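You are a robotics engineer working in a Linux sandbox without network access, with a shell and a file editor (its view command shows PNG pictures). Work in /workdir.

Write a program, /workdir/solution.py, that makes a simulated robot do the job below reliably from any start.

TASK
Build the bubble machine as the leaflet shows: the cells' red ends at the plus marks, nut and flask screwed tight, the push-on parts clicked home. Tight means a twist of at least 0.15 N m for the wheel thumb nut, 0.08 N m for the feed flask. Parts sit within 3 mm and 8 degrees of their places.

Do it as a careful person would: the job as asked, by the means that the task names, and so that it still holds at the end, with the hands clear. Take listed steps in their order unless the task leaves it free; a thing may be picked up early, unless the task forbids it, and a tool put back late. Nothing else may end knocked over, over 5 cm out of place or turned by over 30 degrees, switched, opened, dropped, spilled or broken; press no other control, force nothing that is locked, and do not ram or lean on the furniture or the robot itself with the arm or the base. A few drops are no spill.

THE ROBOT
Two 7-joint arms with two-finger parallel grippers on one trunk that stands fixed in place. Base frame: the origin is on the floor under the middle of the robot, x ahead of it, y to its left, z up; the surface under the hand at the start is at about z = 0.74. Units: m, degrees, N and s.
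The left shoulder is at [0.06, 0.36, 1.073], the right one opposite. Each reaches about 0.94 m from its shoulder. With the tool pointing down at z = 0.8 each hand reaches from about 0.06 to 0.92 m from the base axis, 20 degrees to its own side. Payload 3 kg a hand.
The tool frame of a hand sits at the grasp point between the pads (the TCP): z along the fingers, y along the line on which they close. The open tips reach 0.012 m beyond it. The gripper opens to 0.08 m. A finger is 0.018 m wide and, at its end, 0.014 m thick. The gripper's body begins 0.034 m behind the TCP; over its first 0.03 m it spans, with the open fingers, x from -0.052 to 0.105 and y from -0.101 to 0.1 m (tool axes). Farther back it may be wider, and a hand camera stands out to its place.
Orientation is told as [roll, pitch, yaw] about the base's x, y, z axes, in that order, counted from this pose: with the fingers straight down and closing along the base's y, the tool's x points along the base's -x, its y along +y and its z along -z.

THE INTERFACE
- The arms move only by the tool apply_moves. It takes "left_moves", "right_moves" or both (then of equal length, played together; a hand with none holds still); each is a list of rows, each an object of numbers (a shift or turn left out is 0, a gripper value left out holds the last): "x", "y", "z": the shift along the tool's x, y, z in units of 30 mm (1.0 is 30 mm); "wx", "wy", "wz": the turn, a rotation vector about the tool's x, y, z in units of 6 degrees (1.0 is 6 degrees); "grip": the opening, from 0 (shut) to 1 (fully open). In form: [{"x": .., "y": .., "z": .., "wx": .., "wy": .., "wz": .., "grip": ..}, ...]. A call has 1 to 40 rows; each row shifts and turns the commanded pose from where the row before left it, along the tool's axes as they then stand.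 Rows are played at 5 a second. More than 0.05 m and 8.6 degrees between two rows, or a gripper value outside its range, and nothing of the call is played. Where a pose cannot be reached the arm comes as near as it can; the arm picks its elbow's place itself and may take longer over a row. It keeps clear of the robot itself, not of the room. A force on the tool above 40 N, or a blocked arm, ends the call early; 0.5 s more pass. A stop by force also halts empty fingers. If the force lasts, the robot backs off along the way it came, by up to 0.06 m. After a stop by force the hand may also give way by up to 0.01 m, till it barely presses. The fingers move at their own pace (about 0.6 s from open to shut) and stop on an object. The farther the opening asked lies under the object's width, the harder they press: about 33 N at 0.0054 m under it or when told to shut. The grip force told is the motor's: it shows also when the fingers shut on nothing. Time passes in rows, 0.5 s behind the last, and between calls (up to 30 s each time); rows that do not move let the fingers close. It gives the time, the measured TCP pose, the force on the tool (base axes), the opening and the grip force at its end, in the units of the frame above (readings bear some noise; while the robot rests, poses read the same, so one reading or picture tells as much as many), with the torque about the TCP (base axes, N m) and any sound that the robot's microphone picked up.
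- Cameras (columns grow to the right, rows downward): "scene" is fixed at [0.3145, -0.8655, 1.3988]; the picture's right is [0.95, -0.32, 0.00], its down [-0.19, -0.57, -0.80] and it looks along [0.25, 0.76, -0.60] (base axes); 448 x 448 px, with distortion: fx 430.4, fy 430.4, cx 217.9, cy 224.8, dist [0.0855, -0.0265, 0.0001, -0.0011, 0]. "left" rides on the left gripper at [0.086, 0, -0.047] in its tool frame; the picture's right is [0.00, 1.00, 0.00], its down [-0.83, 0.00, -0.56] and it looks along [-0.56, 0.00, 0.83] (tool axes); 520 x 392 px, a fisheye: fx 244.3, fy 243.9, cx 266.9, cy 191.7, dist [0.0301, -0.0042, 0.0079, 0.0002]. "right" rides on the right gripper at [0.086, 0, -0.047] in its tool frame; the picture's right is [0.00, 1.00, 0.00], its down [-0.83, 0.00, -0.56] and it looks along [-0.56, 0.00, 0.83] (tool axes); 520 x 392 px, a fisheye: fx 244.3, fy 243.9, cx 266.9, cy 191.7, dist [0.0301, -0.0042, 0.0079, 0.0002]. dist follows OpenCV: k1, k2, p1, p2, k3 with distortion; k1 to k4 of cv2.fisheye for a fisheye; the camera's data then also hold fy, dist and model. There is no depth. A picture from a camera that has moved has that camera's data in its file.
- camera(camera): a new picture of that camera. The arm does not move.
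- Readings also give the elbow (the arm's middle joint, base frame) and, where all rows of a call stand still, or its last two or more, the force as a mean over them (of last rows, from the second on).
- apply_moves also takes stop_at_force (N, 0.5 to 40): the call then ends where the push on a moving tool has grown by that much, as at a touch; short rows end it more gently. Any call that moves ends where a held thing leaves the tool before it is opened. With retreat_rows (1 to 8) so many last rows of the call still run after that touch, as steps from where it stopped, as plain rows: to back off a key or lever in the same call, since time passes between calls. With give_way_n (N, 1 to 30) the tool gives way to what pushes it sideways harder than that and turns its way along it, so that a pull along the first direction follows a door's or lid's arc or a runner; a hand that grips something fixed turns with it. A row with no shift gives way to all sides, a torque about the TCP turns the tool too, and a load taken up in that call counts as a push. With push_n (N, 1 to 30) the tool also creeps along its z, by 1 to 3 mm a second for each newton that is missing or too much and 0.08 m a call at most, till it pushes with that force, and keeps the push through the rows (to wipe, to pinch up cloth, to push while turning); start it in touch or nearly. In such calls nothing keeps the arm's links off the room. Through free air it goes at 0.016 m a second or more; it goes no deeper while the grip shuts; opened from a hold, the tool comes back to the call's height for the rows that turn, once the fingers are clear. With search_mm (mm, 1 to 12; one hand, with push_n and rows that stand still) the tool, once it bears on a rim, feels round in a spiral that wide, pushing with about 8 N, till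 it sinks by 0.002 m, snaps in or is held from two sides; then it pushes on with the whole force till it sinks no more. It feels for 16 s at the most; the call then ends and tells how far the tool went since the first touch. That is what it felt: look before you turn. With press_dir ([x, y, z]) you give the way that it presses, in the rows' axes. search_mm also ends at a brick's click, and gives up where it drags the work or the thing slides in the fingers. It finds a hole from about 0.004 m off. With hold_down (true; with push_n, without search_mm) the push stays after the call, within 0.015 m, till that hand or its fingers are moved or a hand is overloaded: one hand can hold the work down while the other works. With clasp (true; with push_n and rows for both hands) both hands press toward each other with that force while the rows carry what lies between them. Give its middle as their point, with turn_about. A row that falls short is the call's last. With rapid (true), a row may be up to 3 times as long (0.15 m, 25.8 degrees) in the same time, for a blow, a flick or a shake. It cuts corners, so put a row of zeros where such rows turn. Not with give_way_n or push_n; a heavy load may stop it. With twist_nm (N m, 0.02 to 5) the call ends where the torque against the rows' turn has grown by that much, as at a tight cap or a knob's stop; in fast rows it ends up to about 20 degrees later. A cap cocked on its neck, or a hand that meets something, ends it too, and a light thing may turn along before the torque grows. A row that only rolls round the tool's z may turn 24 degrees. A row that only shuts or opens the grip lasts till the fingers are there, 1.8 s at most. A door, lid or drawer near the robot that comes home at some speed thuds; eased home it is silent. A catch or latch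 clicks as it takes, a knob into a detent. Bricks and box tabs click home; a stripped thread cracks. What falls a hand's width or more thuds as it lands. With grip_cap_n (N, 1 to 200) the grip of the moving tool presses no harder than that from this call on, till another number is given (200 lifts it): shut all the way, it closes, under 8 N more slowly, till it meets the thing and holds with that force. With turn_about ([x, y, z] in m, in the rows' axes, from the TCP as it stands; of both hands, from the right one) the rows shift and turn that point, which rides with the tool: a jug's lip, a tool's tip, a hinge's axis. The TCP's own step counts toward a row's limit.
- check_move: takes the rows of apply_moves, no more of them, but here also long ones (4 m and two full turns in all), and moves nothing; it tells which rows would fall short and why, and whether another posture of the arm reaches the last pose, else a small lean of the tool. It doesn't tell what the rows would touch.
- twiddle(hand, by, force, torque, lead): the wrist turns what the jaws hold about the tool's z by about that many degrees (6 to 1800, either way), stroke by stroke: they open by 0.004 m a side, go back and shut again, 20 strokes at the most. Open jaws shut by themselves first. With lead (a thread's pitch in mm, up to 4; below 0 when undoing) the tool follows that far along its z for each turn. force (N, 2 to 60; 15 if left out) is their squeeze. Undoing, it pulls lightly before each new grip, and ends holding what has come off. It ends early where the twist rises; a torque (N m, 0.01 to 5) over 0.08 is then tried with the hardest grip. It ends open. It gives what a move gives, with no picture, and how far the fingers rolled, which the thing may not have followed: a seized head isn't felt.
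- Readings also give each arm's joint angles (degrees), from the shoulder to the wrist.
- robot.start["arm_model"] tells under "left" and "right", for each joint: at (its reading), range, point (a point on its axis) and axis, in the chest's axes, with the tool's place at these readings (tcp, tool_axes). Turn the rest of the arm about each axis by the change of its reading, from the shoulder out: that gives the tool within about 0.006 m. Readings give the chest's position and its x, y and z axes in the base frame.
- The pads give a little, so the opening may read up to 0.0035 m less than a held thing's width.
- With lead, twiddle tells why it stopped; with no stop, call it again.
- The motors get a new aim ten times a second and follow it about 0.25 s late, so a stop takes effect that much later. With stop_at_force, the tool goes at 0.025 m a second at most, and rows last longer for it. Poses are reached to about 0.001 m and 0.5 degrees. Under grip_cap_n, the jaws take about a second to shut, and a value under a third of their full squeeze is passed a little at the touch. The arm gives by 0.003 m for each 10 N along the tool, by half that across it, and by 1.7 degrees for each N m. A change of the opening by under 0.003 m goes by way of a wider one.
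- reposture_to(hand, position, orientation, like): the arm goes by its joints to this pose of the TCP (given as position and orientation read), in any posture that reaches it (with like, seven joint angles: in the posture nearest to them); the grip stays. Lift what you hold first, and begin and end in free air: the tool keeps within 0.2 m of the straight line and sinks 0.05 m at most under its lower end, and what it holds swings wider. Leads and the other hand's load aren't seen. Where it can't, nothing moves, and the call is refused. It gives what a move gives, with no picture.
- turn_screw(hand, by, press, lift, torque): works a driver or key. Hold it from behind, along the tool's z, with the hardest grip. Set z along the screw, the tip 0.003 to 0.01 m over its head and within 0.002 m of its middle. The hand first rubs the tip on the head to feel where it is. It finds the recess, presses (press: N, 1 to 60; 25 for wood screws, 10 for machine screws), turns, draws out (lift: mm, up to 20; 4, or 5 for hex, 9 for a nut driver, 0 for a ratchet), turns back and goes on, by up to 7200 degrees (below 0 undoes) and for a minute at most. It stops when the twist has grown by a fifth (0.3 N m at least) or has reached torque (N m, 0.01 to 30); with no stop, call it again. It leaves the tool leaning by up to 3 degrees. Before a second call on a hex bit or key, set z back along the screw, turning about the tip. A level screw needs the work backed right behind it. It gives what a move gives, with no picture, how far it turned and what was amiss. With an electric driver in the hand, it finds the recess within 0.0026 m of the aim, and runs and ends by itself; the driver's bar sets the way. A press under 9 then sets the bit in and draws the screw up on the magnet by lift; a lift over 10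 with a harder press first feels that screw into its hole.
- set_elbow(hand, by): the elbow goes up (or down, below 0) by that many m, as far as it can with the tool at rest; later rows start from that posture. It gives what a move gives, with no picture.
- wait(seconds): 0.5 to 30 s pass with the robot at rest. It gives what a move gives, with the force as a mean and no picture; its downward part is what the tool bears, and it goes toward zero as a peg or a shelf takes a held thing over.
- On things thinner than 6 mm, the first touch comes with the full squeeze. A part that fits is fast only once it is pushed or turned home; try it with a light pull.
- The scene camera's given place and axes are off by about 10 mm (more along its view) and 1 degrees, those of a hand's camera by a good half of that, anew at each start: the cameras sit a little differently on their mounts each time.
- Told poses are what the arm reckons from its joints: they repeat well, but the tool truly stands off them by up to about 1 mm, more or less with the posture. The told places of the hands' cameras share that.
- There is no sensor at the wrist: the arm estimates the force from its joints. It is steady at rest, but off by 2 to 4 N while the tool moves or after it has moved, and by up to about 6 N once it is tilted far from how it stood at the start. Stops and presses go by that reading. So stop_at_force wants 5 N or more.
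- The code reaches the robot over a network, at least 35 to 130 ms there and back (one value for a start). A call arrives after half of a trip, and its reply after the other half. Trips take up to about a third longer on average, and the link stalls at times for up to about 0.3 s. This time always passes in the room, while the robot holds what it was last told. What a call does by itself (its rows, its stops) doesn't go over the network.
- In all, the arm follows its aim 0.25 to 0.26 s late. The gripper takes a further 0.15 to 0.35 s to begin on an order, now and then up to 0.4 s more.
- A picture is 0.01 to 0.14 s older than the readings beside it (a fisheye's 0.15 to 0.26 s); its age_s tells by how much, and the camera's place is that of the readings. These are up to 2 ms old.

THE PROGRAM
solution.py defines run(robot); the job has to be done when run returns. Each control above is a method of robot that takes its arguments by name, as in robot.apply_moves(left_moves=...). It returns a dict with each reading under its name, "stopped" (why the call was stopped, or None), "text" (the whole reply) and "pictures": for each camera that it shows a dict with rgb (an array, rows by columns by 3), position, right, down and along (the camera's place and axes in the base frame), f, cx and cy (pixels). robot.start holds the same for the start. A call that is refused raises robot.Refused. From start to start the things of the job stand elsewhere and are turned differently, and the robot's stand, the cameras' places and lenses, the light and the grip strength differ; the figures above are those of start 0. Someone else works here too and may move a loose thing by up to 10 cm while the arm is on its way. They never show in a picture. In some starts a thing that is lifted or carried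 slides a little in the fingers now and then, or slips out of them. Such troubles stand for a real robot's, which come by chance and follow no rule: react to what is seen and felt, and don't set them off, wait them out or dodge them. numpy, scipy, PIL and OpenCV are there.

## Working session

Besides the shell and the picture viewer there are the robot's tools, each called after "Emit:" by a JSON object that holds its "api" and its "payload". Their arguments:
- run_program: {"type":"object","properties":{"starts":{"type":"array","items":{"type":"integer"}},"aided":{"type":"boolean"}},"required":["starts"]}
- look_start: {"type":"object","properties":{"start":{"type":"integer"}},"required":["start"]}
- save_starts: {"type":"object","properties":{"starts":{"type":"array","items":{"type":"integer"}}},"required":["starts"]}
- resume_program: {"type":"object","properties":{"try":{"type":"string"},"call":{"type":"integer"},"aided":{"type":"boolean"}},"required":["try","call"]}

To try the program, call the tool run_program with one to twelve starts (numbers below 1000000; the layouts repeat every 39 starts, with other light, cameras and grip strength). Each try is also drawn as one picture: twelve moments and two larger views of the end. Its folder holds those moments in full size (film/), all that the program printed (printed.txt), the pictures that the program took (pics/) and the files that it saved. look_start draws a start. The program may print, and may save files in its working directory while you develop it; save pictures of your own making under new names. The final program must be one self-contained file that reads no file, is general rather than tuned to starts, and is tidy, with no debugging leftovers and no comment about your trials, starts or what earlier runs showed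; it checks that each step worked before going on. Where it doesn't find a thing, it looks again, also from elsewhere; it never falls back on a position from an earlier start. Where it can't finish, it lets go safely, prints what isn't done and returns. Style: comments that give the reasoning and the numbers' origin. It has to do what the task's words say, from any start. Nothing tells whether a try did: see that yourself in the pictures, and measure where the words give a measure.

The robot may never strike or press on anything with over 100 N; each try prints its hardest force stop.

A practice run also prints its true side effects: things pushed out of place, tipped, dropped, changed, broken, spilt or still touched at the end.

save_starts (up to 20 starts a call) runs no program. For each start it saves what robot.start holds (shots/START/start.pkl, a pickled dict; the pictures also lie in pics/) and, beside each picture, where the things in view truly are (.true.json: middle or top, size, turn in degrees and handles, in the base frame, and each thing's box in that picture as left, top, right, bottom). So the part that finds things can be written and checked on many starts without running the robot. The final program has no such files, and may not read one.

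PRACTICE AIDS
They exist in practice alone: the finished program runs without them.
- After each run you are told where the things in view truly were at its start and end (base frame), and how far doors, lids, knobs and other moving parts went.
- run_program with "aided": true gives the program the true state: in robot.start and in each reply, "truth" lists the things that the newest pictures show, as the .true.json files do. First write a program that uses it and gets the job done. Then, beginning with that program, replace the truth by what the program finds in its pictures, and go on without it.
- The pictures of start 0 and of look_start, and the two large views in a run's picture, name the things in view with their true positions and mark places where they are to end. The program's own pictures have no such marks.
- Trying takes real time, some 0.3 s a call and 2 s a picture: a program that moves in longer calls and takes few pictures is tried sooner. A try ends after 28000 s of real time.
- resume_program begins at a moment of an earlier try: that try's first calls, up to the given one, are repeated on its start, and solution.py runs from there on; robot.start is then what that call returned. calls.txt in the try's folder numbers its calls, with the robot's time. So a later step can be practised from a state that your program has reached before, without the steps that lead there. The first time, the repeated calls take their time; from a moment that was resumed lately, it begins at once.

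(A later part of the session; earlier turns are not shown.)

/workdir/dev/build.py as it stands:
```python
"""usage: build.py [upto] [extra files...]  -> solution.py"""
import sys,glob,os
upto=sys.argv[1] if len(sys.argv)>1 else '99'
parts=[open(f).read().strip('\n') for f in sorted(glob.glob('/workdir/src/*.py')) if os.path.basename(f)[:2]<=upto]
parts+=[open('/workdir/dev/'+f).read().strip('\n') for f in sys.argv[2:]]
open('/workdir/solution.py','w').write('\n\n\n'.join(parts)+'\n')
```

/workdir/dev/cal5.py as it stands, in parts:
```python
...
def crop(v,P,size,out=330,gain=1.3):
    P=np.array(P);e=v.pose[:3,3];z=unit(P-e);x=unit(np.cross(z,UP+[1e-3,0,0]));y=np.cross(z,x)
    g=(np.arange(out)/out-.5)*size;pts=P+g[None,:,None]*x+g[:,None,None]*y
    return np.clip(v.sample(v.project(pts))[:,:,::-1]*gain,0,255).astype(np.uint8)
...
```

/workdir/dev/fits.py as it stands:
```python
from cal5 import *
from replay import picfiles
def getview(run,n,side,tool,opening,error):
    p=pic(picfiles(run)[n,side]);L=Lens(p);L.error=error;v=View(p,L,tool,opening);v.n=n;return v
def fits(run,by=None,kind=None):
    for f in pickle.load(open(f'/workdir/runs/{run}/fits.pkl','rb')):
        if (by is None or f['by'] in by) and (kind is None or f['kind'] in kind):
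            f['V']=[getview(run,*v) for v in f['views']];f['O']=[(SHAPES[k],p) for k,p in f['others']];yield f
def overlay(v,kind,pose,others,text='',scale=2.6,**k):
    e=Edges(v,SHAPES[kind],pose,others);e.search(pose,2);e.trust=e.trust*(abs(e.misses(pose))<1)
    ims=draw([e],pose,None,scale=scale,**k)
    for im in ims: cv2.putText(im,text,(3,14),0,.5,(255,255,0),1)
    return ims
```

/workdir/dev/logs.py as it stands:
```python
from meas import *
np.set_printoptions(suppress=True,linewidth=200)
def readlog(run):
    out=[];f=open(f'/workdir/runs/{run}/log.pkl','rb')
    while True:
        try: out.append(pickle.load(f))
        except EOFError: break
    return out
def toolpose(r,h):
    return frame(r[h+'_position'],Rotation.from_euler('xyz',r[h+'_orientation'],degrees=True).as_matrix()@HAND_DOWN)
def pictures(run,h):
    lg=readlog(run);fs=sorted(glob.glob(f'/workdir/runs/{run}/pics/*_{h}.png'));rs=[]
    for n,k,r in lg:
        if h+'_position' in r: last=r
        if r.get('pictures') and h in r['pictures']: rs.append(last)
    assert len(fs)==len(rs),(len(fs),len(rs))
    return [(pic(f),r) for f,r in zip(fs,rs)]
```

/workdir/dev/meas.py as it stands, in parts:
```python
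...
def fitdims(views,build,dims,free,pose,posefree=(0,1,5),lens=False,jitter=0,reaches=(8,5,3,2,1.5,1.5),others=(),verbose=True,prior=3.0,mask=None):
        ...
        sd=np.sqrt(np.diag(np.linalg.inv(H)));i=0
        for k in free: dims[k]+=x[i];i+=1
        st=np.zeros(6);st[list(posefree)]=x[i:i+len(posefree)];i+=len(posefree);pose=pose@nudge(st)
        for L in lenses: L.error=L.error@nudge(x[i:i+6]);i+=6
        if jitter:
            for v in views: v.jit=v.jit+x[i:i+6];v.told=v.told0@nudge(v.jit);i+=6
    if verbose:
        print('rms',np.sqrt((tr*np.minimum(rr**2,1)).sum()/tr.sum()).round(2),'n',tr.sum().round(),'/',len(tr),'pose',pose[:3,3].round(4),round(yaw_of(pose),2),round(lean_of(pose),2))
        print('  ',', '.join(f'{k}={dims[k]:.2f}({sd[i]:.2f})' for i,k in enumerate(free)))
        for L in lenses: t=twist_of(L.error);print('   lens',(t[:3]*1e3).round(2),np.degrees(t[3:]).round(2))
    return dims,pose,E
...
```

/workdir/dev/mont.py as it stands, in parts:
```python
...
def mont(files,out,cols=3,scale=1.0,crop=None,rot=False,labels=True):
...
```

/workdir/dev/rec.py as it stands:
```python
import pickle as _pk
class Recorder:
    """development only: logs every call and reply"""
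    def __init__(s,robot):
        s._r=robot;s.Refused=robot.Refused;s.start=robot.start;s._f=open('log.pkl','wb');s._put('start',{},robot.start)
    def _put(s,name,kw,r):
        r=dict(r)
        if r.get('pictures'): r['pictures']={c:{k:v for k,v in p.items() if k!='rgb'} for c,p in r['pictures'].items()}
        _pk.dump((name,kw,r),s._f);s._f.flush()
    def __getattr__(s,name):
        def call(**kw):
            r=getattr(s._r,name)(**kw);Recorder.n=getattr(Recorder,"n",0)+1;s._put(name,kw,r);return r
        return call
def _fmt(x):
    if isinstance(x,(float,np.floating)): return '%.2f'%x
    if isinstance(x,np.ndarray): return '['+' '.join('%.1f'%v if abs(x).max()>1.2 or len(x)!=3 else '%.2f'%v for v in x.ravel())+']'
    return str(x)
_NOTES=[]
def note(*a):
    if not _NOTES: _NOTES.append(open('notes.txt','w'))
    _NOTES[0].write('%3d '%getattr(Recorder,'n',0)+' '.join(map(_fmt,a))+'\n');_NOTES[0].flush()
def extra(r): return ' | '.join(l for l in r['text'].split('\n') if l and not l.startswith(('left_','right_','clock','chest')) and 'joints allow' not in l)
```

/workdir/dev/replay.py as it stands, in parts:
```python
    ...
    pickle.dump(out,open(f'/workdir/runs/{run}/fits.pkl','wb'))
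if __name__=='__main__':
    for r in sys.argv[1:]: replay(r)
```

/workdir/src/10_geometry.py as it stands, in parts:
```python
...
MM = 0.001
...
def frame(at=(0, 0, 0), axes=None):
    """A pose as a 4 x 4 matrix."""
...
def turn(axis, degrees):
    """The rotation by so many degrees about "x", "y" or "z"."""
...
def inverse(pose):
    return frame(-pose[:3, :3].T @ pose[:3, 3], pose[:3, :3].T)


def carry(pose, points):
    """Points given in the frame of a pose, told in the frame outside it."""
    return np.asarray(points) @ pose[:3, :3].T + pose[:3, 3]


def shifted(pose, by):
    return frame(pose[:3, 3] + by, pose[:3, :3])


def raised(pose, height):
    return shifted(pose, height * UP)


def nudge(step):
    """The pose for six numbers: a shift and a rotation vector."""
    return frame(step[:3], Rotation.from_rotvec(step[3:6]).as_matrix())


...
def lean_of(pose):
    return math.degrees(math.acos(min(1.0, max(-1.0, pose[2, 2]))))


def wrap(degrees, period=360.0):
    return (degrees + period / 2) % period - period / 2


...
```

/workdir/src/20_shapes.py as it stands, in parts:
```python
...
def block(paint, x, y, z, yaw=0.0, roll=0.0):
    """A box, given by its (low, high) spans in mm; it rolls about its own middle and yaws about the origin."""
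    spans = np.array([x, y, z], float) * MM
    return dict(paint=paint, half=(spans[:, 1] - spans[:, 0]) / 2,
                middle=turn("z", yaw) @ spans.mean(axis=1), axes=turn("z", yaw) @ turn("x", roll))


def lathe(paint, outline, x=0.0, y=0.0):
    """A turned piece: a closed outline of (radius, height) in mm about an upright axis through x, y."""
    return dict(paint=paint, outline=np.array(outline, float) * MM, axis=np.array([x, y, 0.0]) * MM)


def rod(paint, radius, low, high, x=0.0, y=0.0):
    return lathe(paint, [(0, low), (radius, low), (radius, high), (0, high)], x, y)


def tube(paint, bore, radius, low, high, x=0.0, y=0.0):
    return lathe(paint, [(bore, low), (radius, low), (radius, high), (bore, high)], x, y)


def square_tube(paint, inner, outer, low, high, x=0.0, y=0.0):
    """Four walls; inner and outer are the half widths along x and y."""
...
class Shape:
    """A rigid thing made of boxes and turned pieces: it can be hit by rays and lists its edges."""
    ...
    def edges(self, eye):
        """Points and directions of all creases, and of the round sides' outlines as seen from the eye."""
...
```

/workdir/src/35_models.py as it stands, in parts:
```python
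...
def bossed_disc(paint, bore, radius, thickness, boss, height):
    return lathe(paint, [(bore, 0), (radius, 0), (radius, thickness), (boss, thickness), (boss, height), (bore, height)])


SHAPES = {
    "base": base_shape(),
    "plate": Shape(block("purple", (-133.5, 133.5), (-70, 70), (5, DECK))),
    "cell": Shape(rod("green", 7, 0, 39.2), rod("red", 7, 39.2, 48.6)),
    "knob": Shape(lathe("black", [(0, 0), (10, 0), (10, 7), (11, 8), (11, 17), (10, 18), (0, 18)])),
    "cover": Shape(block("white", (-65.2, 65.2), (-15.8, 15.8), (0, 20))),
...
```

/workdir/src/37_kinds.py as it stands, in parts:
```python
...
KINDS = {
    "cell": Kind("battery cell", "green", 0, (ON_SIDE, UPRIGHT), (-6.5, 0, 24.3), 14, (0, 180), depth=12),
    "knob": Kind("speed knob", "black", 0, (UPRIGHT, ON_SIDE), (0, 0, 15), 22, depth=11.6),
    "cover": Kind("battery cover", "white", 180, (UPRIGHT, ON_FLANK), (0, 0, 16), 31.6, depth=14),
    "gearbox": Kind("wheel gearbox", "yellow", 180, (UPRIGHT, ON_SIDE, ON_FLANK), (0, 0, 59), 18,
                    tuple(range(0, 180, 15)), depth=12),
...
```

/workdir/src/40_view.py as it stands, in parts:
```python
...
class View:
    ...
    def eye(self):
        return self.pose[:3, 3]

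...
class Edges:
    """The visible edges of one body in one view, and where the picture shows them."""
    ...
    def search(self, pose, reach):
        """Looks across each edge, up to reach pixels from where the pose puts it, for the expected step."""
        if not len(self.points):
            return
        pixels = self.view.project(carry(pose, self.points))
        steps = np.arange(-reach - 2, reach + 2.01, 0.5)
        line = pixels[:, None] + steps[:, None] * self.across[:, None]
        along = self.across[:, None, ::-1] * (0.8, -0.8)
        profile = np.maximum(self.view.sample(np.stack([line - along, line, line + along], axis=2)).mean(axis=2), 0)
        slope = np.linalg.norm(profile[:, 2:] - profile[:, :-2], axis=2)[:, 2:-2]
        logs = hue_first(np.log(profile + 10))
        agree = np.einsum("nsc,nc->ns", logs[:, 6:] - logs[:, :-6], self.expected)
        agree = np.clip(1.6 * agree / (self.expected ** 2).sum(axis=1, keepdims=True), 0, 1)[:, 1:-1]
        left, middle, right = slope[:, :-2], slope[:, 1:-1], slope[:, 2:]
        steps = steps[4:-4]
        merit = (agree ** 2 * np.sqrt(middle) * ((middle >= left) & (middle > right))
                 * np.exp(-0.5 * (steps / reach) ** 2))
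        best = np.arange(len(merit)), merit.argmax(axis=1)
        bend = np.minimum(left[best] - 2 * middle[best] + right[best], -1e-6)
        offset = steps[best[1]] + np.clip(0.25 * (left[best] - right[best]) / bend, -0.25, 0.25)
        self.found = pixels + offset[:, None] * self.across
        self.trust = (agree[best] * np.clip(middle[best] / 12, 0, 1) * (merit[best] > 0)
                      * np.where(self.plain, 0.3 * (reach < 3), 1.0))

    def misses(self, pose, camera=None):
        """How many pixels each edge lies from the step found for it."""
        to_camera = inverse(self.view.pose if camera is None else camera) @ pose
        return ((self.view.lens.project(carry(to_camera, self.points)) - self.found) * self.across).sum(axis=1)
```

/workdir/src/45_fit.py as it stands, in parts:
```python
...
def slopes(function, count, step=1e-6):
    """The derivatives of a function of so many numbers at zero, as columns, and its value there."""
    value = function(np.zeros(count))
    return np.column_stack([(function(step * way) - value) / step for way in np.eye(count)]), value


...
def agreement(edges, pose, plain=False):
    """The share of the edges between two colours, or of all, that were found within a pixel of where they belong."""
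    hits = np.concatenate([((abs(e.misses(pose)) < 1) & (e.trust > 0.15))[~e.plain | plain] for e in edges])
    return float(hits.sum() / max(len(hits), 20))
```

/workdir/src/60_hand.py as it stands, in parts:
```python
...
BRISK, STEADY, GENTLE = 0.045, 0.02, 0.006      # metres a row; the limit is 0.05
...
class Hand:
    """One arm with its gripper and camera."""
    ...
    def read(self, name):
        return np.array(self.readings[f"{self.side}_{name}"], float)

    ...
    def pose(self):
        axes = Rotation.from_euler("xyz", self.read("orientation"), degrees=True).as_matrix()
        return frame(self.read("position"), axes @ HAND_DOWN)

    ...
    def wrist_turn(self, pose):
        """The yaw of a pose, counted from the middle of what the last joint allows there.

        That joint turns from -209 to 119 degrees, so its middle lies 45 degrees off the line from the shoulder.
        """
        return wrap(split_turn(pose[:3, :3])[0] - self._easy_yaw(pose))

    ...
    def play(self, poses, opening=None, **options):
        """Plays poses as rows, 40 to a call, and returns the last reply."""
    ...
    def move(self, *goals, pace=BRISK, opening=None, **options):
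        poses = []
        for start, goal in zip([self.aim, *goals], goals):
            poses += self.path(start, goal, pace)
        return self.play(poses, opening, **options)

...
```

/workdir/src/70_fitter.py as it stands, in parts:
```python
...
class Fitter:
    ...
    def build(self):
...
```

View /workdir/v/a.png

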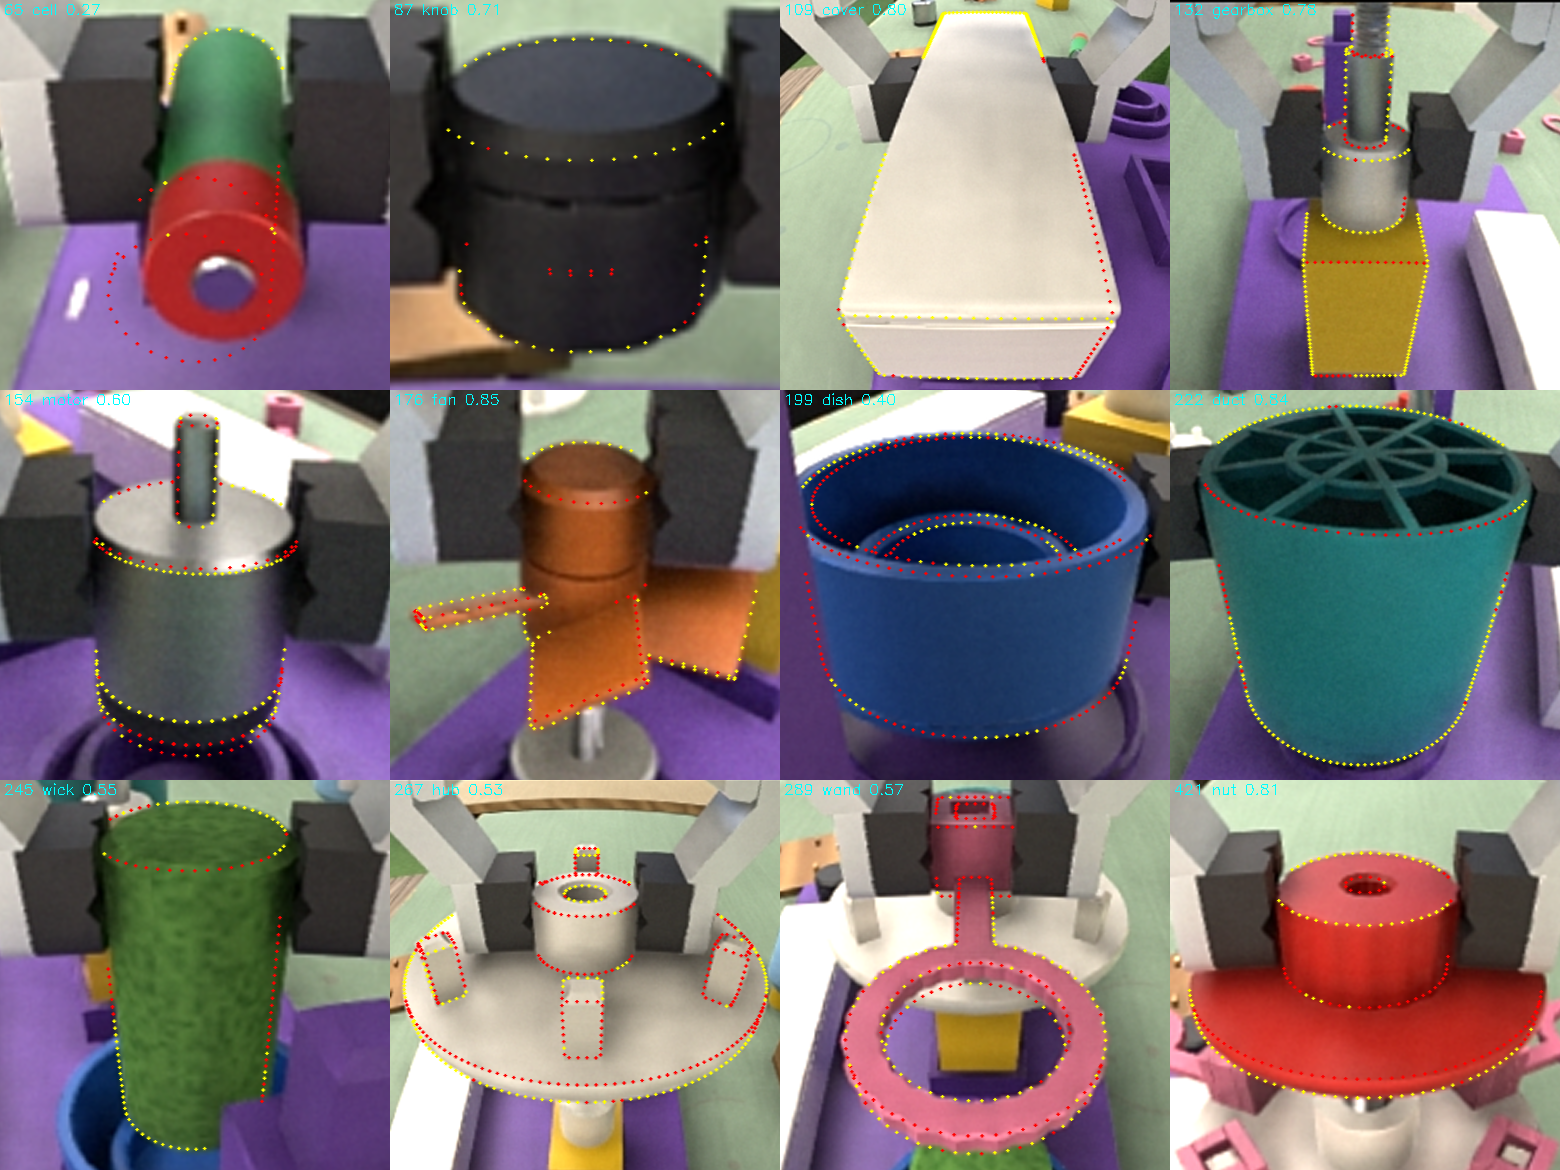

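```bash
cd /workdir && cat > dev/x_search.py <<'EOF'
def run(robot):
    robot=Recorder(robot);rd=dict(robot.start)
    Hand.__init__=lambda s,r,side,rd:(setattr(s,'robot',r),setattr(s,'side',side),setattr(s,'readings',rd),setattr(s,'aim',s.pose))[0]
    h=Hand(robot,'right',rd);top=h.pose;rng=np.random.default_rng(0)
    E=lambda g:((h.pose-g)[:3,3]/MM).round(2)
    # positioning
    for mode in ('plain','half','repeat','repeatdiag'):
        out=[]
        for k in range(5):
            g=shifted(top,np.r_[rng.uniform(-.003,.003,2),.012]);h.move(shifted(g,np.r_[rng.uniform(-.01,.01,2),.02]));lag=np.zeros(3)
            if mode in('plain','half'):
                for z in (.009,.006,.003,0):
                    h.move(shifted(raised(g,z),lag),pace=GENTLE);lag+=(g-h.pose)[:3,3]*(1,1,0)*(0 if mode=='plain' else .5)
            else:
                d=np.array([0,0,.006]) if mode=='repeat' else np.array([.001,.004,.006])
                for j in range(2):
                    h.move(shifted(raised(g,.003),lag+d),shifted(raised(g,.003),lag),pace=GENTLE)
                    if j==0: lag+=(g-h.pose)[:3,3]*(1,1,0)
                h.move(shifted(g,lag),pace=GENTLE)
            out.append(E(g))
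        print(mode,*out)
    seat=raised(top,-.014)
    for off in ((1.5,0),(0,1.5),(-2,-1),(0,-2.5)):
        g=shifted(top,np.r_[off,0]*MM);h.move(raised(g,.004),g,pace=GENTLE)
        r=h.move(raised(g,-.016),pace=.003,stop_at_force=6);print(off,'down',E(seat),h.read('force'))
        t=rd['clock'];r=h.play([h.aim]*3,push_n=8,search_mm=3);h.aim=h.pose;print('  search',E(seat),h.read('force'),round(rd['clock']-t,1),extra(r))
        h.move(frame((*h.pose[:2,3],top[2,3]+.004),top[:3,:3]),pace=GENTLE)
EOF
python dev/build.py 69 rec.py x_search.py; sed -n '/^278 wand/,/^300 wand/p' runs/007_start9/notes.txt | cut -c1-100; cd dev; python - <<'EOF'
from logs import *
lg=readlog('007_start9')
for n in (425,426,427,428,431): r=lg[n][2];print(n,lg[n][0],r['right_position'],r['right_orientation'],r['right_joint angles'],r['text'].split('\n')[-3:] if n in (426,431) else '')
print(len(lg[431][1]['right_moves']))
EOF
```

```text
278 wand right 0.32 3.08 35.80 27.80 [0.56 -0.44 0.75]
281   hover 0.86 [0.06 -0.62 0.00] 0.10
283   grip 13.70 [20.0] [-1.10 0.42 -1.10] [-1.7 -1.2 0.0]
285   hold 0.44 [-0.5 -1.1 -1.3 6.8 -3.6 5.9]
289   hold 0.57 [-0.4 -0.8 -1.3 6.5 -3.7 -0.8]
289   base 0.94 [0.1 -0.1 0.1 0.1 0.0 -0.2]
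290   at [-0.3 0.8 21.3] 0.45
291   at [0.4 -0.3 17.5] 0.40
292   at [-0.3 0.5 15.0] 0.40
293   down [0.54 -0.14 -0.01] [-1.6 -0.9 4.9] 
294   push 10 [0.94 0.16 -0.81] [-1.0 -1.0 9.2] 
295   push 20 [1.5 -0.0 -1.5] [-3.3 -4.2 19.6] 
296   push 30 [1.8 -0.1 -1.7] [-5.8 -5.4 29.8] 
300   base 0.89 [0.1 -0.0 -0.0 0.1 0.1 -0.3]
300   seated 0.55 [0.0 0.0 1.8]
300 wand right 0.51 5.34 35.80 18.80 [0.37 -0.39 0.75]
425 apply_moves [0.5263, -0.0788, 0.8598] [0.0, 0.2, 91.5] [92.6, 38.9, -61.5, 125.0, 49.6, 46.2, -93.3] 
426 twiddle [0.5252, -0.0795, 0.8568] [-0.5, 0.0, -109.0] [75.0, 26.4, -42.9, 127.2, 30.8, 37.2, 118.7] ['chest axes: [[1.0, 0.0, 0.0], [0.0, 1.0, 0.0], [0.0, 0.0, 1.0]]', 'fingers rolled: 1100.0', 'strokes: 7']
427 apply_moves [0.5252, -0.0796, 0.8568] [-0.5, 0.0, -109.0] [75.0, 26.4, -42.9, 127.2, 30.8, 37.2, 118.7] 
428 apply_moves [0.5246, -0.0793, 0.9016] [-0.5, 0.1, -109.0] [86.9, 24.5, -56.2, 126.9, 30.8, 43.4, 118.7] 
431 apply_moves [0.5458, -0.1077, 0.9019] [-0.4, 0.1, -137.1] [102.4, 83.9, -92.1, 121.0, 84.0, 88.9, 118.4] ["right joints allow a turn about the tool's z of: [0.0, -330.0]", 'chest position: [-0.0001, -0.0001, 1.073]', 'chest axes: [[1.0, 0.0, 0.0], [0.0, 1.0, 0.0], [0.0, 0.0, 1.0]]']
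40
```

Emit:
{"api": "resume_program", "payload": {"try": "007_start9", "call": 292}}

```text
start 9: the program ran to its end; ended at 634 s after 106 calls; force stops 0; side effects: bm wand5 is still touched; picture: runs/008_start9/film.png
truly, at the start (base frame, m): machine base middle [0.5, -0.091, 0.792], turned -89.0 degrees; battery cell middle [0.36, 0.086, 0.752], turned 1.0 degrees; battery cell middle [0.527, 0.134, 0.747], turned 78.0 degrees; wheel gearbox middle [0.528, 0.324, 0.785], turned 117.0 degrees; drip dish middle [0.595, 0.169, 0.753], turned -127.0 degrees; foam wick middle [0.577, 0.098, 0.766], turned 34.0 degrees; bubble wand middle [0.376, -0.173, 0.747], turned 57.0 degrees; bubble wand middle [0.409, -0.311, 0.747], turned -88.0 degrees; bubble wand middle [0.534, -0.542, 0.747], turned 0.0 degrees; bubble wand middle [0.375, -0.414, 0.747], turned -86.0 degrees; bubble wand middle [0.342, -0.323, 0.747], turned -85.0 degrees; bubble wand middle [0.544, -0.455, 0.747], turned -143.0 degrees; wheel hub middle [0.719, -0.202, 0.749], turned 101.0 degrees; battery cover middle [0.377, -0.035, 0.75], turned -98.0 degrees; speed knob middle [0.617, -0.225, 0.749], turned -129.0 degrees; fan motor middle [0.387, 0.228, 0.759], turned -114.0 degrees
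truly, at the end (base frame, m): machine base middle [0.501, -0.091, 0.792], turned -88.0 degrees; battery cell middle [0.457, -0.047, 0.767], turned -88.0 degrees; battery cell middle [0.527, 0.134, 0.747], turned 78.0 degrees; wheel gearbox middle [0.525, -0.078, 0.805], turned 91.0 degrees; drip dish middle [0.528, -0.154, 0.773], turned -67.0 degrees; foam wick middle [0.528, -0.155, 0.79], turned -2.0 degrees; bubble wand middle [0.376, -0.173, 0.747], turned 57.0 degrees; bubble wand middle [0.409, -0.311, 0.747], turned -88.0 degrees; bubble wand middle [0.534, -0.542, 0.747], turned 0.0 degrees; bubble wand middle [0.375, -0.414, 0.747], turned -86.0 degrees; bubble wand middle [0.342, -0.323, 0.747], turned -85.0 degrees; bubble wand middle [0.527, -0.137, 0.845], turned -89.0 degrees; wheel hub middle [0.525, -0.079, 0.827], turned 152.0 degrees; battery cover middle [0.458, -0.08, 0.771], turned -88.0 degrees; speed knob middle [0.455, 0.017, 0.769], turned -52.0 degrees; fan motor middle [0.524, -0.004, 0.779], turned -174.0 degrees
plain [ 0.28 -0.12 -0.1 ] [-0.08 -0.28 -0.6 ] [-0.26 -0.51 -0.1 ] [-0.34 -0.2  -0.6 ] [ 0.02 -0.15 -0.1 ]
half [ 0.13 -0.35  0.  ] [-0.19  0.2  -0.8 ] [-0.41  0.4  -0.7 ] [-0.21 -0.33 -0.6 ] [-0.12  0.26 -0.4 ]
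repeat [-0.93  0.37 -0.3 ] [ 0.15  0.36 -0.4 ] [-0.6  0.  -0.6] [-0.06 -0.55 -0.4 ] [ 0.2   0.12 -0.5 ]
repeatdiag [ 0.37  0.31 -0.8 ] [-0.19  0.07 -0.7 ] [ 0.41  0.07 -1.  ] [-0.44  0.87 -0.9 ] [ 0.18 -0.27 -0.5 ]
(1.5, 0) down [ 1.5  0.3 -0.6] [-2.7 -1.3  3.5]
  search [ 0.8  0.3 -1.8] [-3.1 -3.9  8.7] 17.1 the right tool went since the first touch: [-0.0004, 0.0003, -0.0009]
(0, 1.5) down [ 0.3  0.6 10.4] [-1.4 -1.4  1.1]
  search [ 0.7  0.  -1.5] [-1.6 -0.5  1.1] 2.9 the right tool went since the first touch: [0.0002, -0.0008, -0.0112] | stopped in row 3 (right hand): it sank and bears again, or is held from two sides; the commanded pose is now the measured one
(-2, -1) down [-1.5 -1.6 11.1] [-1.6 -1.2  2. ]
  search [ 0.9 -1.5 -1.6] [-2.  -0.6  0.3] 5.6 the right tool went since the first touch: [0.0017, 0.0001, -0.0122] | stopped in row 3 (right hand): it sank and bears again, or is held from two sides; the commanded pose is now the measured one
(0, -2.5) down [ 0.9 -3.  11.1] [-3.4 -0.4  1.2]
  search [ 1.4 -0.2 -1.5] [-1.1 -1.7  0.4] 5.5 the right tool went since the first touch: [0.0005, 0.0029, -0.0121] | stopped in row 3 (right hand): it sank and bears again, or is held from two sides; the commanded pose is now the measured one
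```

```bash
cd /workdir/dev; python - <<'EOF'
from logs import *
for run in ('007_start9','007_start33'):
  lg=readlog(run);print(run)
  for n,(name,kw,r) in enumerate(lg):
    if name=='apply_moves' and len(list(kw.values())[0])>19 and (n%3==0 or n>380):
        h='right' if 'right_moves' in kw else 'left';p=toolpose(r,h);H=Hand.__new__(Hand);H.side=h;j=r[h+'_joint angles']
        print(n,h[0],np.round(p[:3,3],2),round(H.wrist_turn(p)),round(-(j[6]+45*(1 if h=='right' else -1))),np.round(j).astype(int),np.round(r[h+'_elbow'],2))
print(lg[0][2]['arm_model']['right'])
EOF
```

```text
007_start9
30 l [ 0.52 -0.08  0.91] -66 157 [  47   26   -3  108    1   47 -112] [0.21 0.21 1.32]
189 r [0.59 0.17 0.81] -29 -33 [ 39  56   8  72  -8  53 -12] [ 0.29 -0.16  1.18]
234 l [0.36 0.56 1.06] 12 27 [ 47 -82 -59 146 -59 100  18] [-0.1   0.63  1.16]
375 r [ 0.49 -0.06  0.86] -108 -65 [108  58 -76 126  69  61  20] [ 0.05 -0.07  1.23]
389 r [ 0.41 -0.29  0.8 ] 35 82 [  89   26  -62  157   66   25 -127] [ 0.14 -0.19  1.34]
431 r [ 0.55 -0.11  0.9 ] 150 -163 [102  84 -92 121  84  89 118] [ 0.07 -0.04  1.11]
007_start33
30 l [ 0.54 -0.08  0.91] -66 157 [  44   28   -2  104    1   48 -112] [0.22 0.21 1.32]
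144 l [0.74 0.17 0.81] -29 125 [ 24  47 -10  88  10  46 -80] [0.33 0.26 1.23]
189 r [0.45 0.21 0.81] 35 13 [ 24  54  38  90 -40  51 -58] [ 0.31 -0.19  1.21]
234 l [0.36 0.56 1.06] 11 52 [ 14 -45 -43 151 -31  68  -7] [-0.1   0.46  1.34]
309 r [ 0.58 -0.08  0.86] 82 107 [-106  -36  132  117   39   44 -152] [ 0.18 -0.16  1.3 ]
390 l [0.36 0.56 1.06] 11 47 [ 22 -50 -49 149 -37  73  -2] [-0.11  0.5   1.32]
411 r [ 0.36 -0.56  1.06] -11 6 [-67 -38  31 152  21  64 -51] [ 0.04 -0.21  1.36]
412 l [0.68 0.08 0.83] -21 132 [ 56  49 -38  94  36  51 -86] [0.26 0.15 1.23]
{'at': [15.5, -7.2, 5.63, 140.4, 0.97, 46.79, 20.43], 'range': [[-164.0, 164.0], [-99.0, 99.0], [-164.0, 164.0], [6.0, 174.0], [-164.0, 164.0], [-33.0, 179.0], [-209.0, 119.0]], 'point': [[0.06, -0.36, 0.0], [0.06, -0.36, 0.0], [0.0218, -0.3706, 0.3135], [0.0982, -0.341, 0.3238], [0.4128, -0.2223, 0.1209], [0.4128, -0.2223, 0.1209], [0.4952, -0.1916, 0.0139]], 'axis': [[0.0, 0.0, 1.0], [-0.2673, 0.9636, 0.0], [-0.1208, -0.0335, 0.9921], [-0.3599, 0.9329, -0.0123], [0.6828, 0.2543, -0.6849], [-0.349, 0.9371, 0.0001], [-0.0003, 0.0, -1.0]], 'slides': [False, False, False, False, False, False, False], 'tcp': [0.4952, -0.1916, -0.0861], 'tool_axes': [[-1.0, 0.0001, 0.0003], [0.0001, 1.0, 0.0], [-0.0003, 0.0, -1.0]]}
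```

```bash
cd /workdir/dev; cat > g2.py <<'EOF'
from fits import *
run=sys.argv[1];ims=[]
for spec in sys.argv[2:]:
    by,kind,i,size=spec.split(':');f=list(fits(run,[by],[kind]))[int(i)];v=f['V'][0]
    ims.append(crop(v,carry(f['result'][0],SHAPES[kind].middle),float(size)*MM,520,1.4))
mont(ims,'../v/a.png',3)
EOF
python g2.py 007_start33 sense_hold:hub:1:100 sense_hold:wand:3:75 sense_hold:flask:1:80 sense_hold:nut:1:75 mount:hub:0:110 mount:wand:2:130; python - <<'EOF'
from logs import *
lg=readlog('007_start33')
print([ (t['name'],t['centre'],t['size'],t['yaw'],t['tilt']) for n in (230,) for t in lg[n][2]['truth']])
print({t['name'] for l in lg for t in l[2].get('truth',[])})
EOF
```

```text
[('machine base', [0.525, -0.082, 0.792], [0.267, 0.14, 0.105], -85.0, 0), ('battery cell', [0.509, 0.156, 0.747], [0.05, 0.014, 0.014], 114.0, 119), ('battery cell', [0.479, -0.042, 0.767], [0.05, 0.014, 0.014], -85.0, 0), ('wheel gearbox', [0.549, -0.069, 0.805], [0.036, 0.024, 0.091], 94.0, 0), ('drip dish', [0.556, -0.144, 0.773], [0.052, 0.052, 0.026], 27.0, 0), ('foam wick', [0.37, 0.224, 0.766], [0.026, 0.026, 0.052], -64.0, 0), ('bubble wand', [0.371, -0.186, 0.747], [0.067, 0.034, 0.014], 93.0, 0), ('bubble wand', [0.434, -0.454, 0.747], [0.067, 0.034, 0.014], 73.0, 0), ('bubble wand', [0.525, -0.275, 0.747], [0.067, 0.034, 0.014], -119.0, 0), ('bubble wand', [0.433, -0.346, 0.747], [0.067, 0.034, 0.014], -112.0, 0), ('bubble wand', [0.716, -0.457, 0.747], [0.067, 0.034, 0.014], 57.0, 0), ('bubble wand', [0.53, -0.437, 0.747], [0.067, 0.034, 0.014], -179.0, 0), ('wheel hub', [0.673, -0.301, 0.749], [0.082, 0.082, 0.018], -160.0, 0), ('battery cover', [0.481, -0.075, 0.77], [0.13, 0.032, 0.02], -85.0, 0), ('speed knob', [0.473, 0.023, 0.769], [0.022, 0.022, 0.018], 109.0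, 0), ('fan motor', [0.542, 0.006, 0.779], [0.024, 0.024, 0.038], 19.0, 0)]
{'wheel hub', 'wheel gearbox', 'foam wick', 'bubble wand', 'battery cell', 'battery cover', 'machine base', 'drip dish', 'fan motor', 'speed knob'}
```

View /workdir/v/a.png

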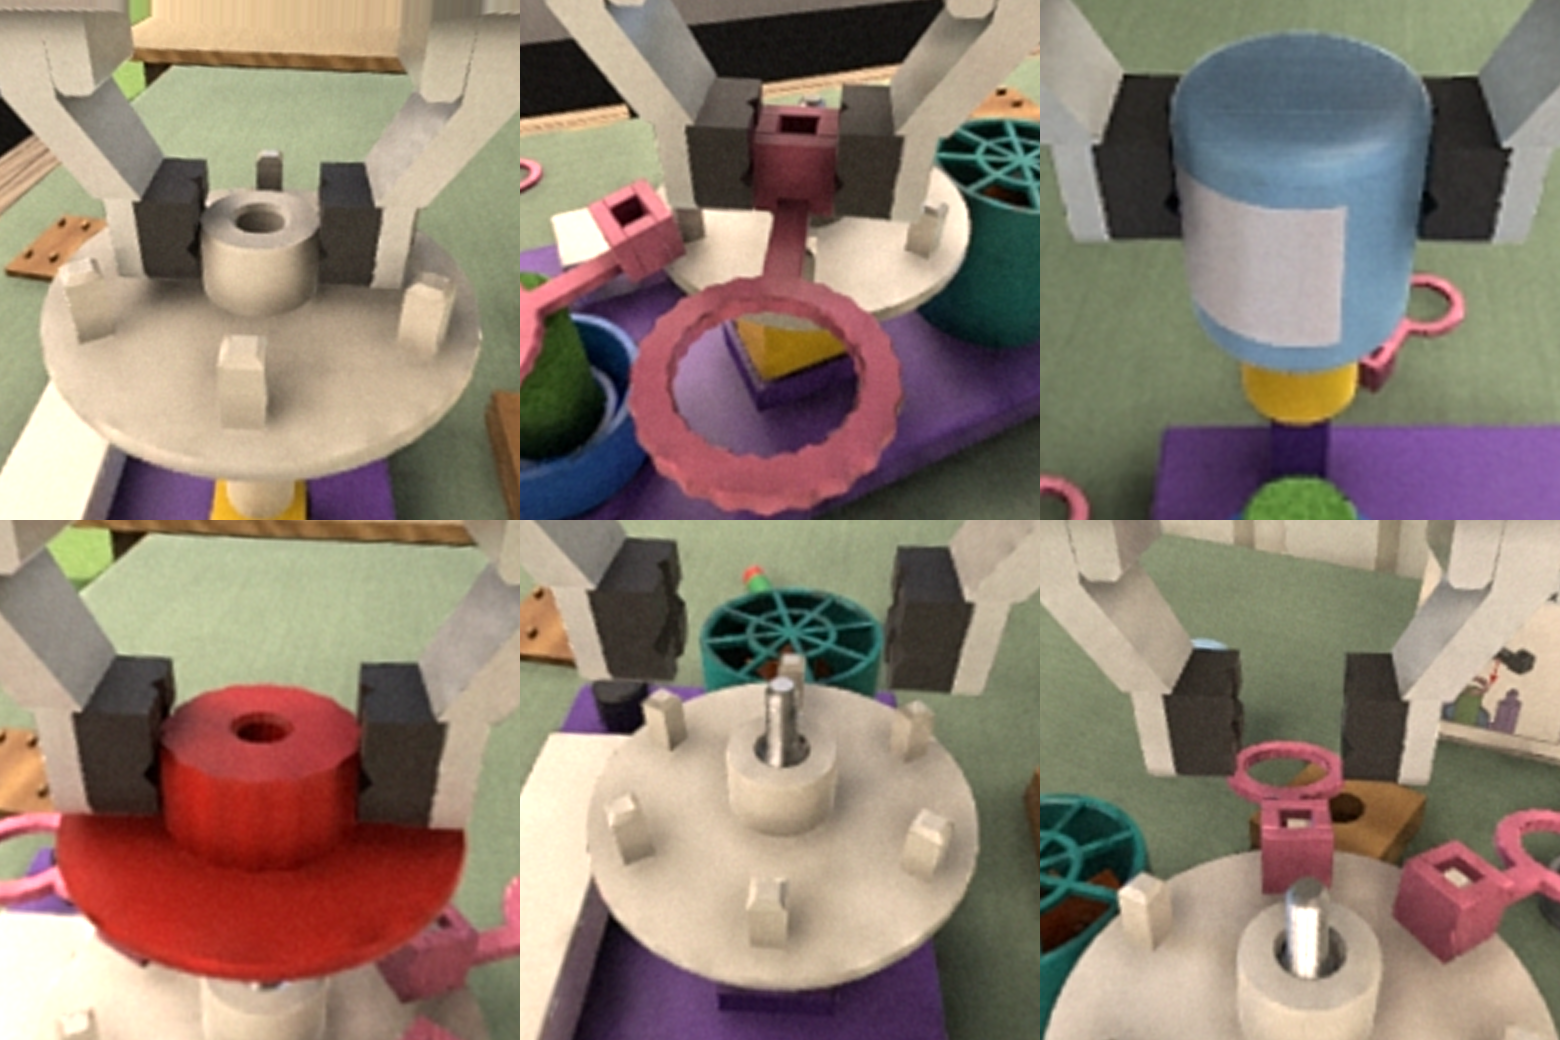

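```bash
cd /workdir/dev; python - <<'EOF'
p='/workdir/src/40_view.py';s=open(p).read()
s=s.replace('''        agree = np.clip(1.6 * agree / (self''','''        agree = np.where(self.plain[:, None], abs(agree), agree)       # which face is the lighter depends on the lamps
        agree = np.clip(1.6 * agree / (self''')
open(p,'w').write(s)
EOF
cat > jd.py <<'EOF'
from fits import *
G=lambda d:type('g',(),d)
def jointdims(groups,build,dims,free,reaches=(4,3,2,2,1.5,1.5),prior=2.):
    """groups: dicts with V,O,pose,axes,sig(6)"""
    dims=dict(dims);d0=dict(dims);n=len(free)
    for g in groups: g['tot']=np.zeros(6);g['piv']=frame(carry(g['pose'],build(dims).middle),g['axes']);g['loc']=inverse(g['piv'])@g['pose']
    P=lambda g,s=0:g['piv']@nudge(g['tot']+s)@g['loc']
    for reach in reaches:
        sh=build(dims);S=[build({**dims,k:dims[k]+1e-4}) for k in free];N=n+6*len(groups);H=np.zeros((N,N));b=np.zeros(N)
        for gi,g in enumerate(groups):
            pose=P(g);E=[Edges(v,sh,pose,g['O']) for v in g['V']]
            for e in E: e.search(pose,reach)
            Jp,r=slopes(lambda s:np.concatenate([e.misses(P(g,s)) for e in E]),6);tr=np.concatenate([e.trust for e in E]);J=[]
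            for s2 in S:
                col=[]
                for e in E:
                    p0=e.points;Q=s2.edges(carry(inverse(pose),e.view.eye))[0];e.points=Q[np.minimum(e.index,len(Q)-1)];col.append(e.misses(pose));e.points=p0
                c=(np.concatenate(col)-r)/1e-4;c[abs(c)>50]=0;J.append(c)
            J=np.c_[np.array(J).T.reshape(len(r),n),Jp];w=tr/(1+(r/max(.6,reach/2))**2)**2*min(1,60/max(tr.sum(),1));ix=np.r_[np.arange(n),n+6*gi+np.arange(6)]
            H[np.ix_(ix,ix)]+=J.T@(J*w[:,None]);b[ix]+=J.T@(w*r);k=ix[n:];H[k,k]+=1/g['sig']**2;b[k]+=g['tot']/g['sig']**2;g['E']=E
        k=np.arange(n);H[k,k]+=1/prior**2;b[k]+=np.array([dims[f]-d0[f] for f in free])/prior**2
        x=-np.linalg.solve(H,b)
        for i,f in enumerate(free): dims[f]+=x[i]
        for gi,g in enumerate(groups): g['tot']=g['tot']+x[n+6*gi:n+6*gi+6]
    sd=np.sqrt(np.diag(np.linalg.inv(H)))
    for g in groups: g['fit']=P(g);g['ag']=agreement(g['E'],g['fit'])
    print('  ',', '.join(f'{k}={dims[k]:.2f}({sd[i]:.2f})' for i,k in enumerate(free)),' agree',np.round([g['ag'] for g in groups],2)[:12]);return dims
def groups_for(runs,kind):
    out=[]
    for run in runs:
        for f in fits(run,['sense_hold'],[kind]):
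            v=f['V'][0];h=inverse(v.tool)@f['pose'];h=h.copy()
            if kind in('cell','cover','wand','arm'):
                a=h[:3,2] if kind=='cell' else h[:3,0];h=frame(axes=turn('z',-wrap(np.degrees(np.arctan2(a[1],a[0])),180)))@h
            h[1,3]-=carry(h,np.array(KINDS[kind].grip)*MM)[1]
            out.append(dict(V=f['V'],O=f['O'],pose=v.tool@h,axes=v.tool[:3,:3],sig=np.array([.003,.0002,.0005,.005,.008,.05]),n=f['n'],hand=True))
        for f in fits(run,['measure'],[kind]):
            if f['n']>53 and lean_of(f['result'][0])<1 or kind=='cell' and f['n']>53: out.append(dict(V=f['V'],O=f['O'],pose=f['result'][0],axes=np.eye(3),sig=np.array([.003,.003,.0005,.003,.003,.05]),n=f['n'],hand=False))
    return out
def chamf(paint,R,lo,hi,c0,c1,bore=0): return lathe(paint,[(bore,lo),(R-c0,lo),(R,lo+c0),(R,hi-c1),(R-c1,hi),(bore,hi)])
def cell(d): g=G(d);return Shape(rod('green',g.R,0,g.m),rod('red',g.R,g.m,g.b),rod('steel',g.r,g.b,50))
def knob(d): g=G(d);return Shape(lathe('black',[(0,0),(g.r0,0),(g.r,g.c0),(g.r,g.m),(g.R,g.m+.5),(g.R,g.t),(g.r1,18),(0,18)]))
def cover(d): g=G(d);return Shape(block('white',(-g.a,g.a),(-g.b,g.b),(g.l,g.h)))
def gearbox(d): g=G(d);return Shape(block('yellow',(-g.a,g.a),(-g.b,g.b),(g.l,g.h)),rod('white',g.R,g.h,g.c),rod('mirror',g.r,g.c,g.s),rod('mirror',3,g.s,91))
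def motor(d): g=G(d);return Shape(rod('black',g.Rb,g.l,g.f),rod('mirror',g.R,g.f,g.m),rod('steel',g.Rt,g.m,g.h),rod('steel',2,g.h,g.h2))
def fan(d): g=G(d);return Shape(rod('orange',g.r,0,g.h),*[block('orange',(7,g.R),(-g.w,g.w),(g.z-g.t,g.z+g.t),yaw=72*k,roll=g.roll*5) for k in range(5)])
def dish(d): g=G(d);return Shape(lathe('blue',[(0,g.l),(g.R,g.l),(g.R,g.h),(g.r,g.h),(g.r,4),(g.R2,4),(g.R2,g.h2),(g.r2,g.h2),(g.r2,4),(0,4)]))
def duct(d): g=G(d);return Shape(rod('teal',g.R,g.l,g.h))
def wick(d): g=G(d);return Shape(rod('olive',g.R,g.l,g.h))
def hub(d): g=G(d);return Shape(bossed_disc('white',g.b,g.R,g.t,g.r,g.h),*[block('white',(g.p-g.w,g.p+g.w),(-g.w,g.w),(g.t,g.ph),yaw=60*k) for k in range(6)])
def wand(d): g=G(d);return Shape(*square_tube('pink',(g.i,g.i),(g.o,g.o),0,g.h),block('pink',(g.o,g.x-g.R+.3),(-g.w,g.w),(0,g.t)),tube('pink',g.r,g.R,g.l,g.t2,g.x))
def nut(d): g=G(d);return Shape(bossed_disc('red',g.b,g.R,g.t,g.r,g.h))
def arm(d): g=G(d);return Shape(*square_tube('grey',(g.i,g.i),(g.o,g.o),0,g.h),block('grey',(g.o,g.x-g.R+.3),(-g.w,g.w),(0,g.t)),lathe('grey',[(2,0),(g.R,0),(g.R,g.ch),(g.r,g.ch),(g.r,4),(2,4)],g.x))
def flask(d): g=G(d);return Shape(rod('yellow',g.r,0,g.n),lathe('sky',[(0,g.n),(g.r+1,g.n),(g.R-g.k,g.s-g.j),(g.R,g.s),(g.R,g.h-g.c),(g.R-g.c,g.h),(0,g.h)]))
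J=dict(cell=(cell,dict(R=7,m=39.2,b=48.6,r=2.7)),knob=(knob,dict(r0=9.5,r=10.3,c0=1,m=12,R=11,t=17,r1=10)),cover=(cover,dict(a=65,b=16,l=0,h=20)),
 gearbox=(gearbox,dict(a=18,b=12,l=0,h=40,R=9,c=58,r=4,s=76)),motor=(motor,dict(Rb=11.8,l=1,f=5,R=12,m=25,Rt=11.7,h=26,h2=38)),fan=(fan,dict(r=7.9,h=24,R=21.8,w=7.2,z=6.6,t=.7,roll=6.4)),
 dish=(dish,dict(l=0,R=26,h=26,r=23.5,R2=16.9,r2=13.7,h2=13.5)),duct=(duct,dict(R=28.3,l=0,h=56)),wick=(wick,dict(R=13,l=0,h=52)),hub=(hub,dict(b=4.3,R=41,t=3,r=11,h=18,p=32,w=3,ph=14)),
 wand=(wand,dict(i=3.4,o=7,h=14,x=43.1,R=16.6,r=12.3,w=2.8,t=4,t2=4,l=0)),nut=(nut,dict(b=3,R=29.25,t=3,r=13.7,h=17.5)),arm=(arm,dict(i=4.4,o=9,h=16,x=52.3,R=14.7,r=10.5,w=5.8,t=7.7,ch=16)),flask=(flask,dict(r=9,n=15.3,R=17,s=24,h=60,c=1.5,k=2,j=3)))
if __name__=='__main__':
    runs=sys.argv[1].split(',');ims=[]
    for k in sys.argv[2:]:
        f,d0=J[k];g=groups_for(runs,k)[:24];print(k,len(g));d=jointdims(g,f,d0,list(d0));SHAPES[k]=f(d)
        print('     ',*[(x['tot'][:3]/MM).round(1) for x in g if x['hand']][:8])
        x=[x for x in g if x['hand']][1];ims+=overlay(x['V'][0],k,x['fit'],x['O'],k,gain=1.5)
    mont(ims,'../v/a.png',4)
EOF
python jd.py 007_start9,007_start33 cell knob cover gearbox motor fan dish duct wick hub wand nut
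```

```text
cell 6
   R=6.86(0.05), m=38.85(0.23), b=48.83(0.26), r=2.58(0.10)  agree [0.82 0.77 0.85 0.9  0.93 0.97]
      [-3.4 -0.1 -0.1] [-2.8 -0.1 -0.1] [-0.2 -0.1 -0.2] [ 0.3 -0.1 -0.3]
knob 6
   r0=10.76(0.11), r=10.59(0.16), c0=-0.23(0.19), m=11.08(1.30), R=11.09(0.10), t=16.36(0.13), r1=9.73(0.08)  agree [0.88 0.98 0.98 0.93 1.   0.95]
      [-1.1 -0.  -0.7] [-0.1 -0.  -0.6] [-1.  -0.  -0.4] [-0.6 -0.  -0.2]
cover 6
   a=65.61(0.50), b=15.80(0.12), l=1.06(0.60), h=20.54(0.42)  agree [0.99 0.98 1.   0.99 0.99 1.  ]
      [ 0.  -0.  -0.4] [ 0.2 -0.  -0.2] [-0.1 -0.1  0. ] [-0.3 -0.1  0.4]
gearbox 6
   a=18.23(0.19), b=12.10(0.10), l=1.26(0.82), h=40.29(0.52), R=9.13(0.11), c=58.45(0.42), r=4.01(0.07), s=75.17(0.35)  agree [0.91 0.91 0.93 0.88 0.81 0.91]
      [ 0.1 -0.  -0. ] [-0.6 -0.   0.2] [ 0.  -0.1 -0.2] [ 0.4 -0.  -0.1]
motor 6
   Rb=12.03(0.14), l=1.55(0.70), f=5.41(0.66), R=12.03(0.13), m=25.64(0.50), Rt=12.08(0.14), h=25.75(0.50), h2=37.62(0.44)  agree [0.65 0.75 0.61 0.77 0.81 0.68]
      [-0.   0.   0.1] [-0.1 -0.  -0. ] [-0.1 -0.1 -0.1] [-0.  -0.1 -0.2]
fan 6
   r=7.35(0.20), h=24.12(0.51), R=22.05(0.16), w=7.48(0.08), z=6.72(0.58), t=0.20(0.07), roll=5.96(0.13)  agree [0.89 0.93 0.9  0.87 0.91 0.92]
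      [-0.5  0.   0.1] [0. 0. 0.] [ 0.2 -0.1 -0.1] [ 0.3 -0.1 -0.2]
dish 6
   l=0.94(0.41), R=26.32(0.14), h=25.87(0.27), r=23.29(0.14), R2=17.23(0.23), r2=13.75(0.17), h2=13.44(0.33)  agree [0.84 0.75 0.99 0.9  0.75 0.97]
      [-0.3 -0.1 -0.3] [ 0.8 -0.1 -0.2] [-0.7 -0.   0.1] [ 0.3 -0.   0. ]
duct 6
   R=28.55(0.20), l=0.91(0.83), h=56.30(0.44)  agree [0.91 0.95 0.96 0.93 0.94 0.94]
      [-1.1 -0.   0.4] [ 0.2 -0.   0.2] [ 0.5 -0.1 -0.6] [ 1.  -0.1 -0.7]
wick 6
   R=13.01(0.11), l=2.24(0.83), h=52.27(0.44)  agree [0.99 0.94 0.99 0.95 0.88 1.  ]
      [-0.1  0.1 -0.5] [ 2.7  0.1 -0.5] [-0.4 -0.4 -0. ] [ 1.4 -0.3 -0. ]
hub 6
   b=4.02(0.38), R=41.44(0.16), t=3.72(0.19), r=10.98(0.15), h=18.05(0.18), p=32.57(0.12), w=3.10(0.06), ph=15.86(0.21)  agree [0.95 0.73 0.97 0.95 0.75 0.93]
      [-0.3 -0.  -0.7] [-0.  -0.  -0.6] [-0.9  0.   0. ] [-0.4 -0.  -0.1]
wand 24
   i=3.46(0.07), o=7.04(0.06), h=14.09(0.10), x=43.88(0.14), R=16.93(0.05), r=12.14(0.05), w=2.91(0.04), t=3.41(0.32), t2=3.28(0.12), l=0.19(0.13)  agree [0.92 0.83 0.9  0.87 0.97 0.87 1.   0.96 0.89 0.62 0.89 0.83]
      [-0.9 -0.3 -0.5] [-1.1 -0.2 -0.3] [-1.4 -0.2 -0.3] [-1.3 -0.2 -0.3] [-1.4  0.  -0.3] [ 0.  -0.  -0.2] [-1.5 -0.  -0.1] [ 0.6 -0.  -0.3]
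nut 6
   b=2.49(0.34), R=29.95(0.12), t=2.01(0.21), r=13.66(0.10), h=17.05(0.13)  agree [1.   0.98 1.   1.   0.94 1.  ]
      [-0.9 -0.  -0.5] [-0.3  0.  -0.4] [-1. -0. -0.] [-1.   0.1  0.1]
```

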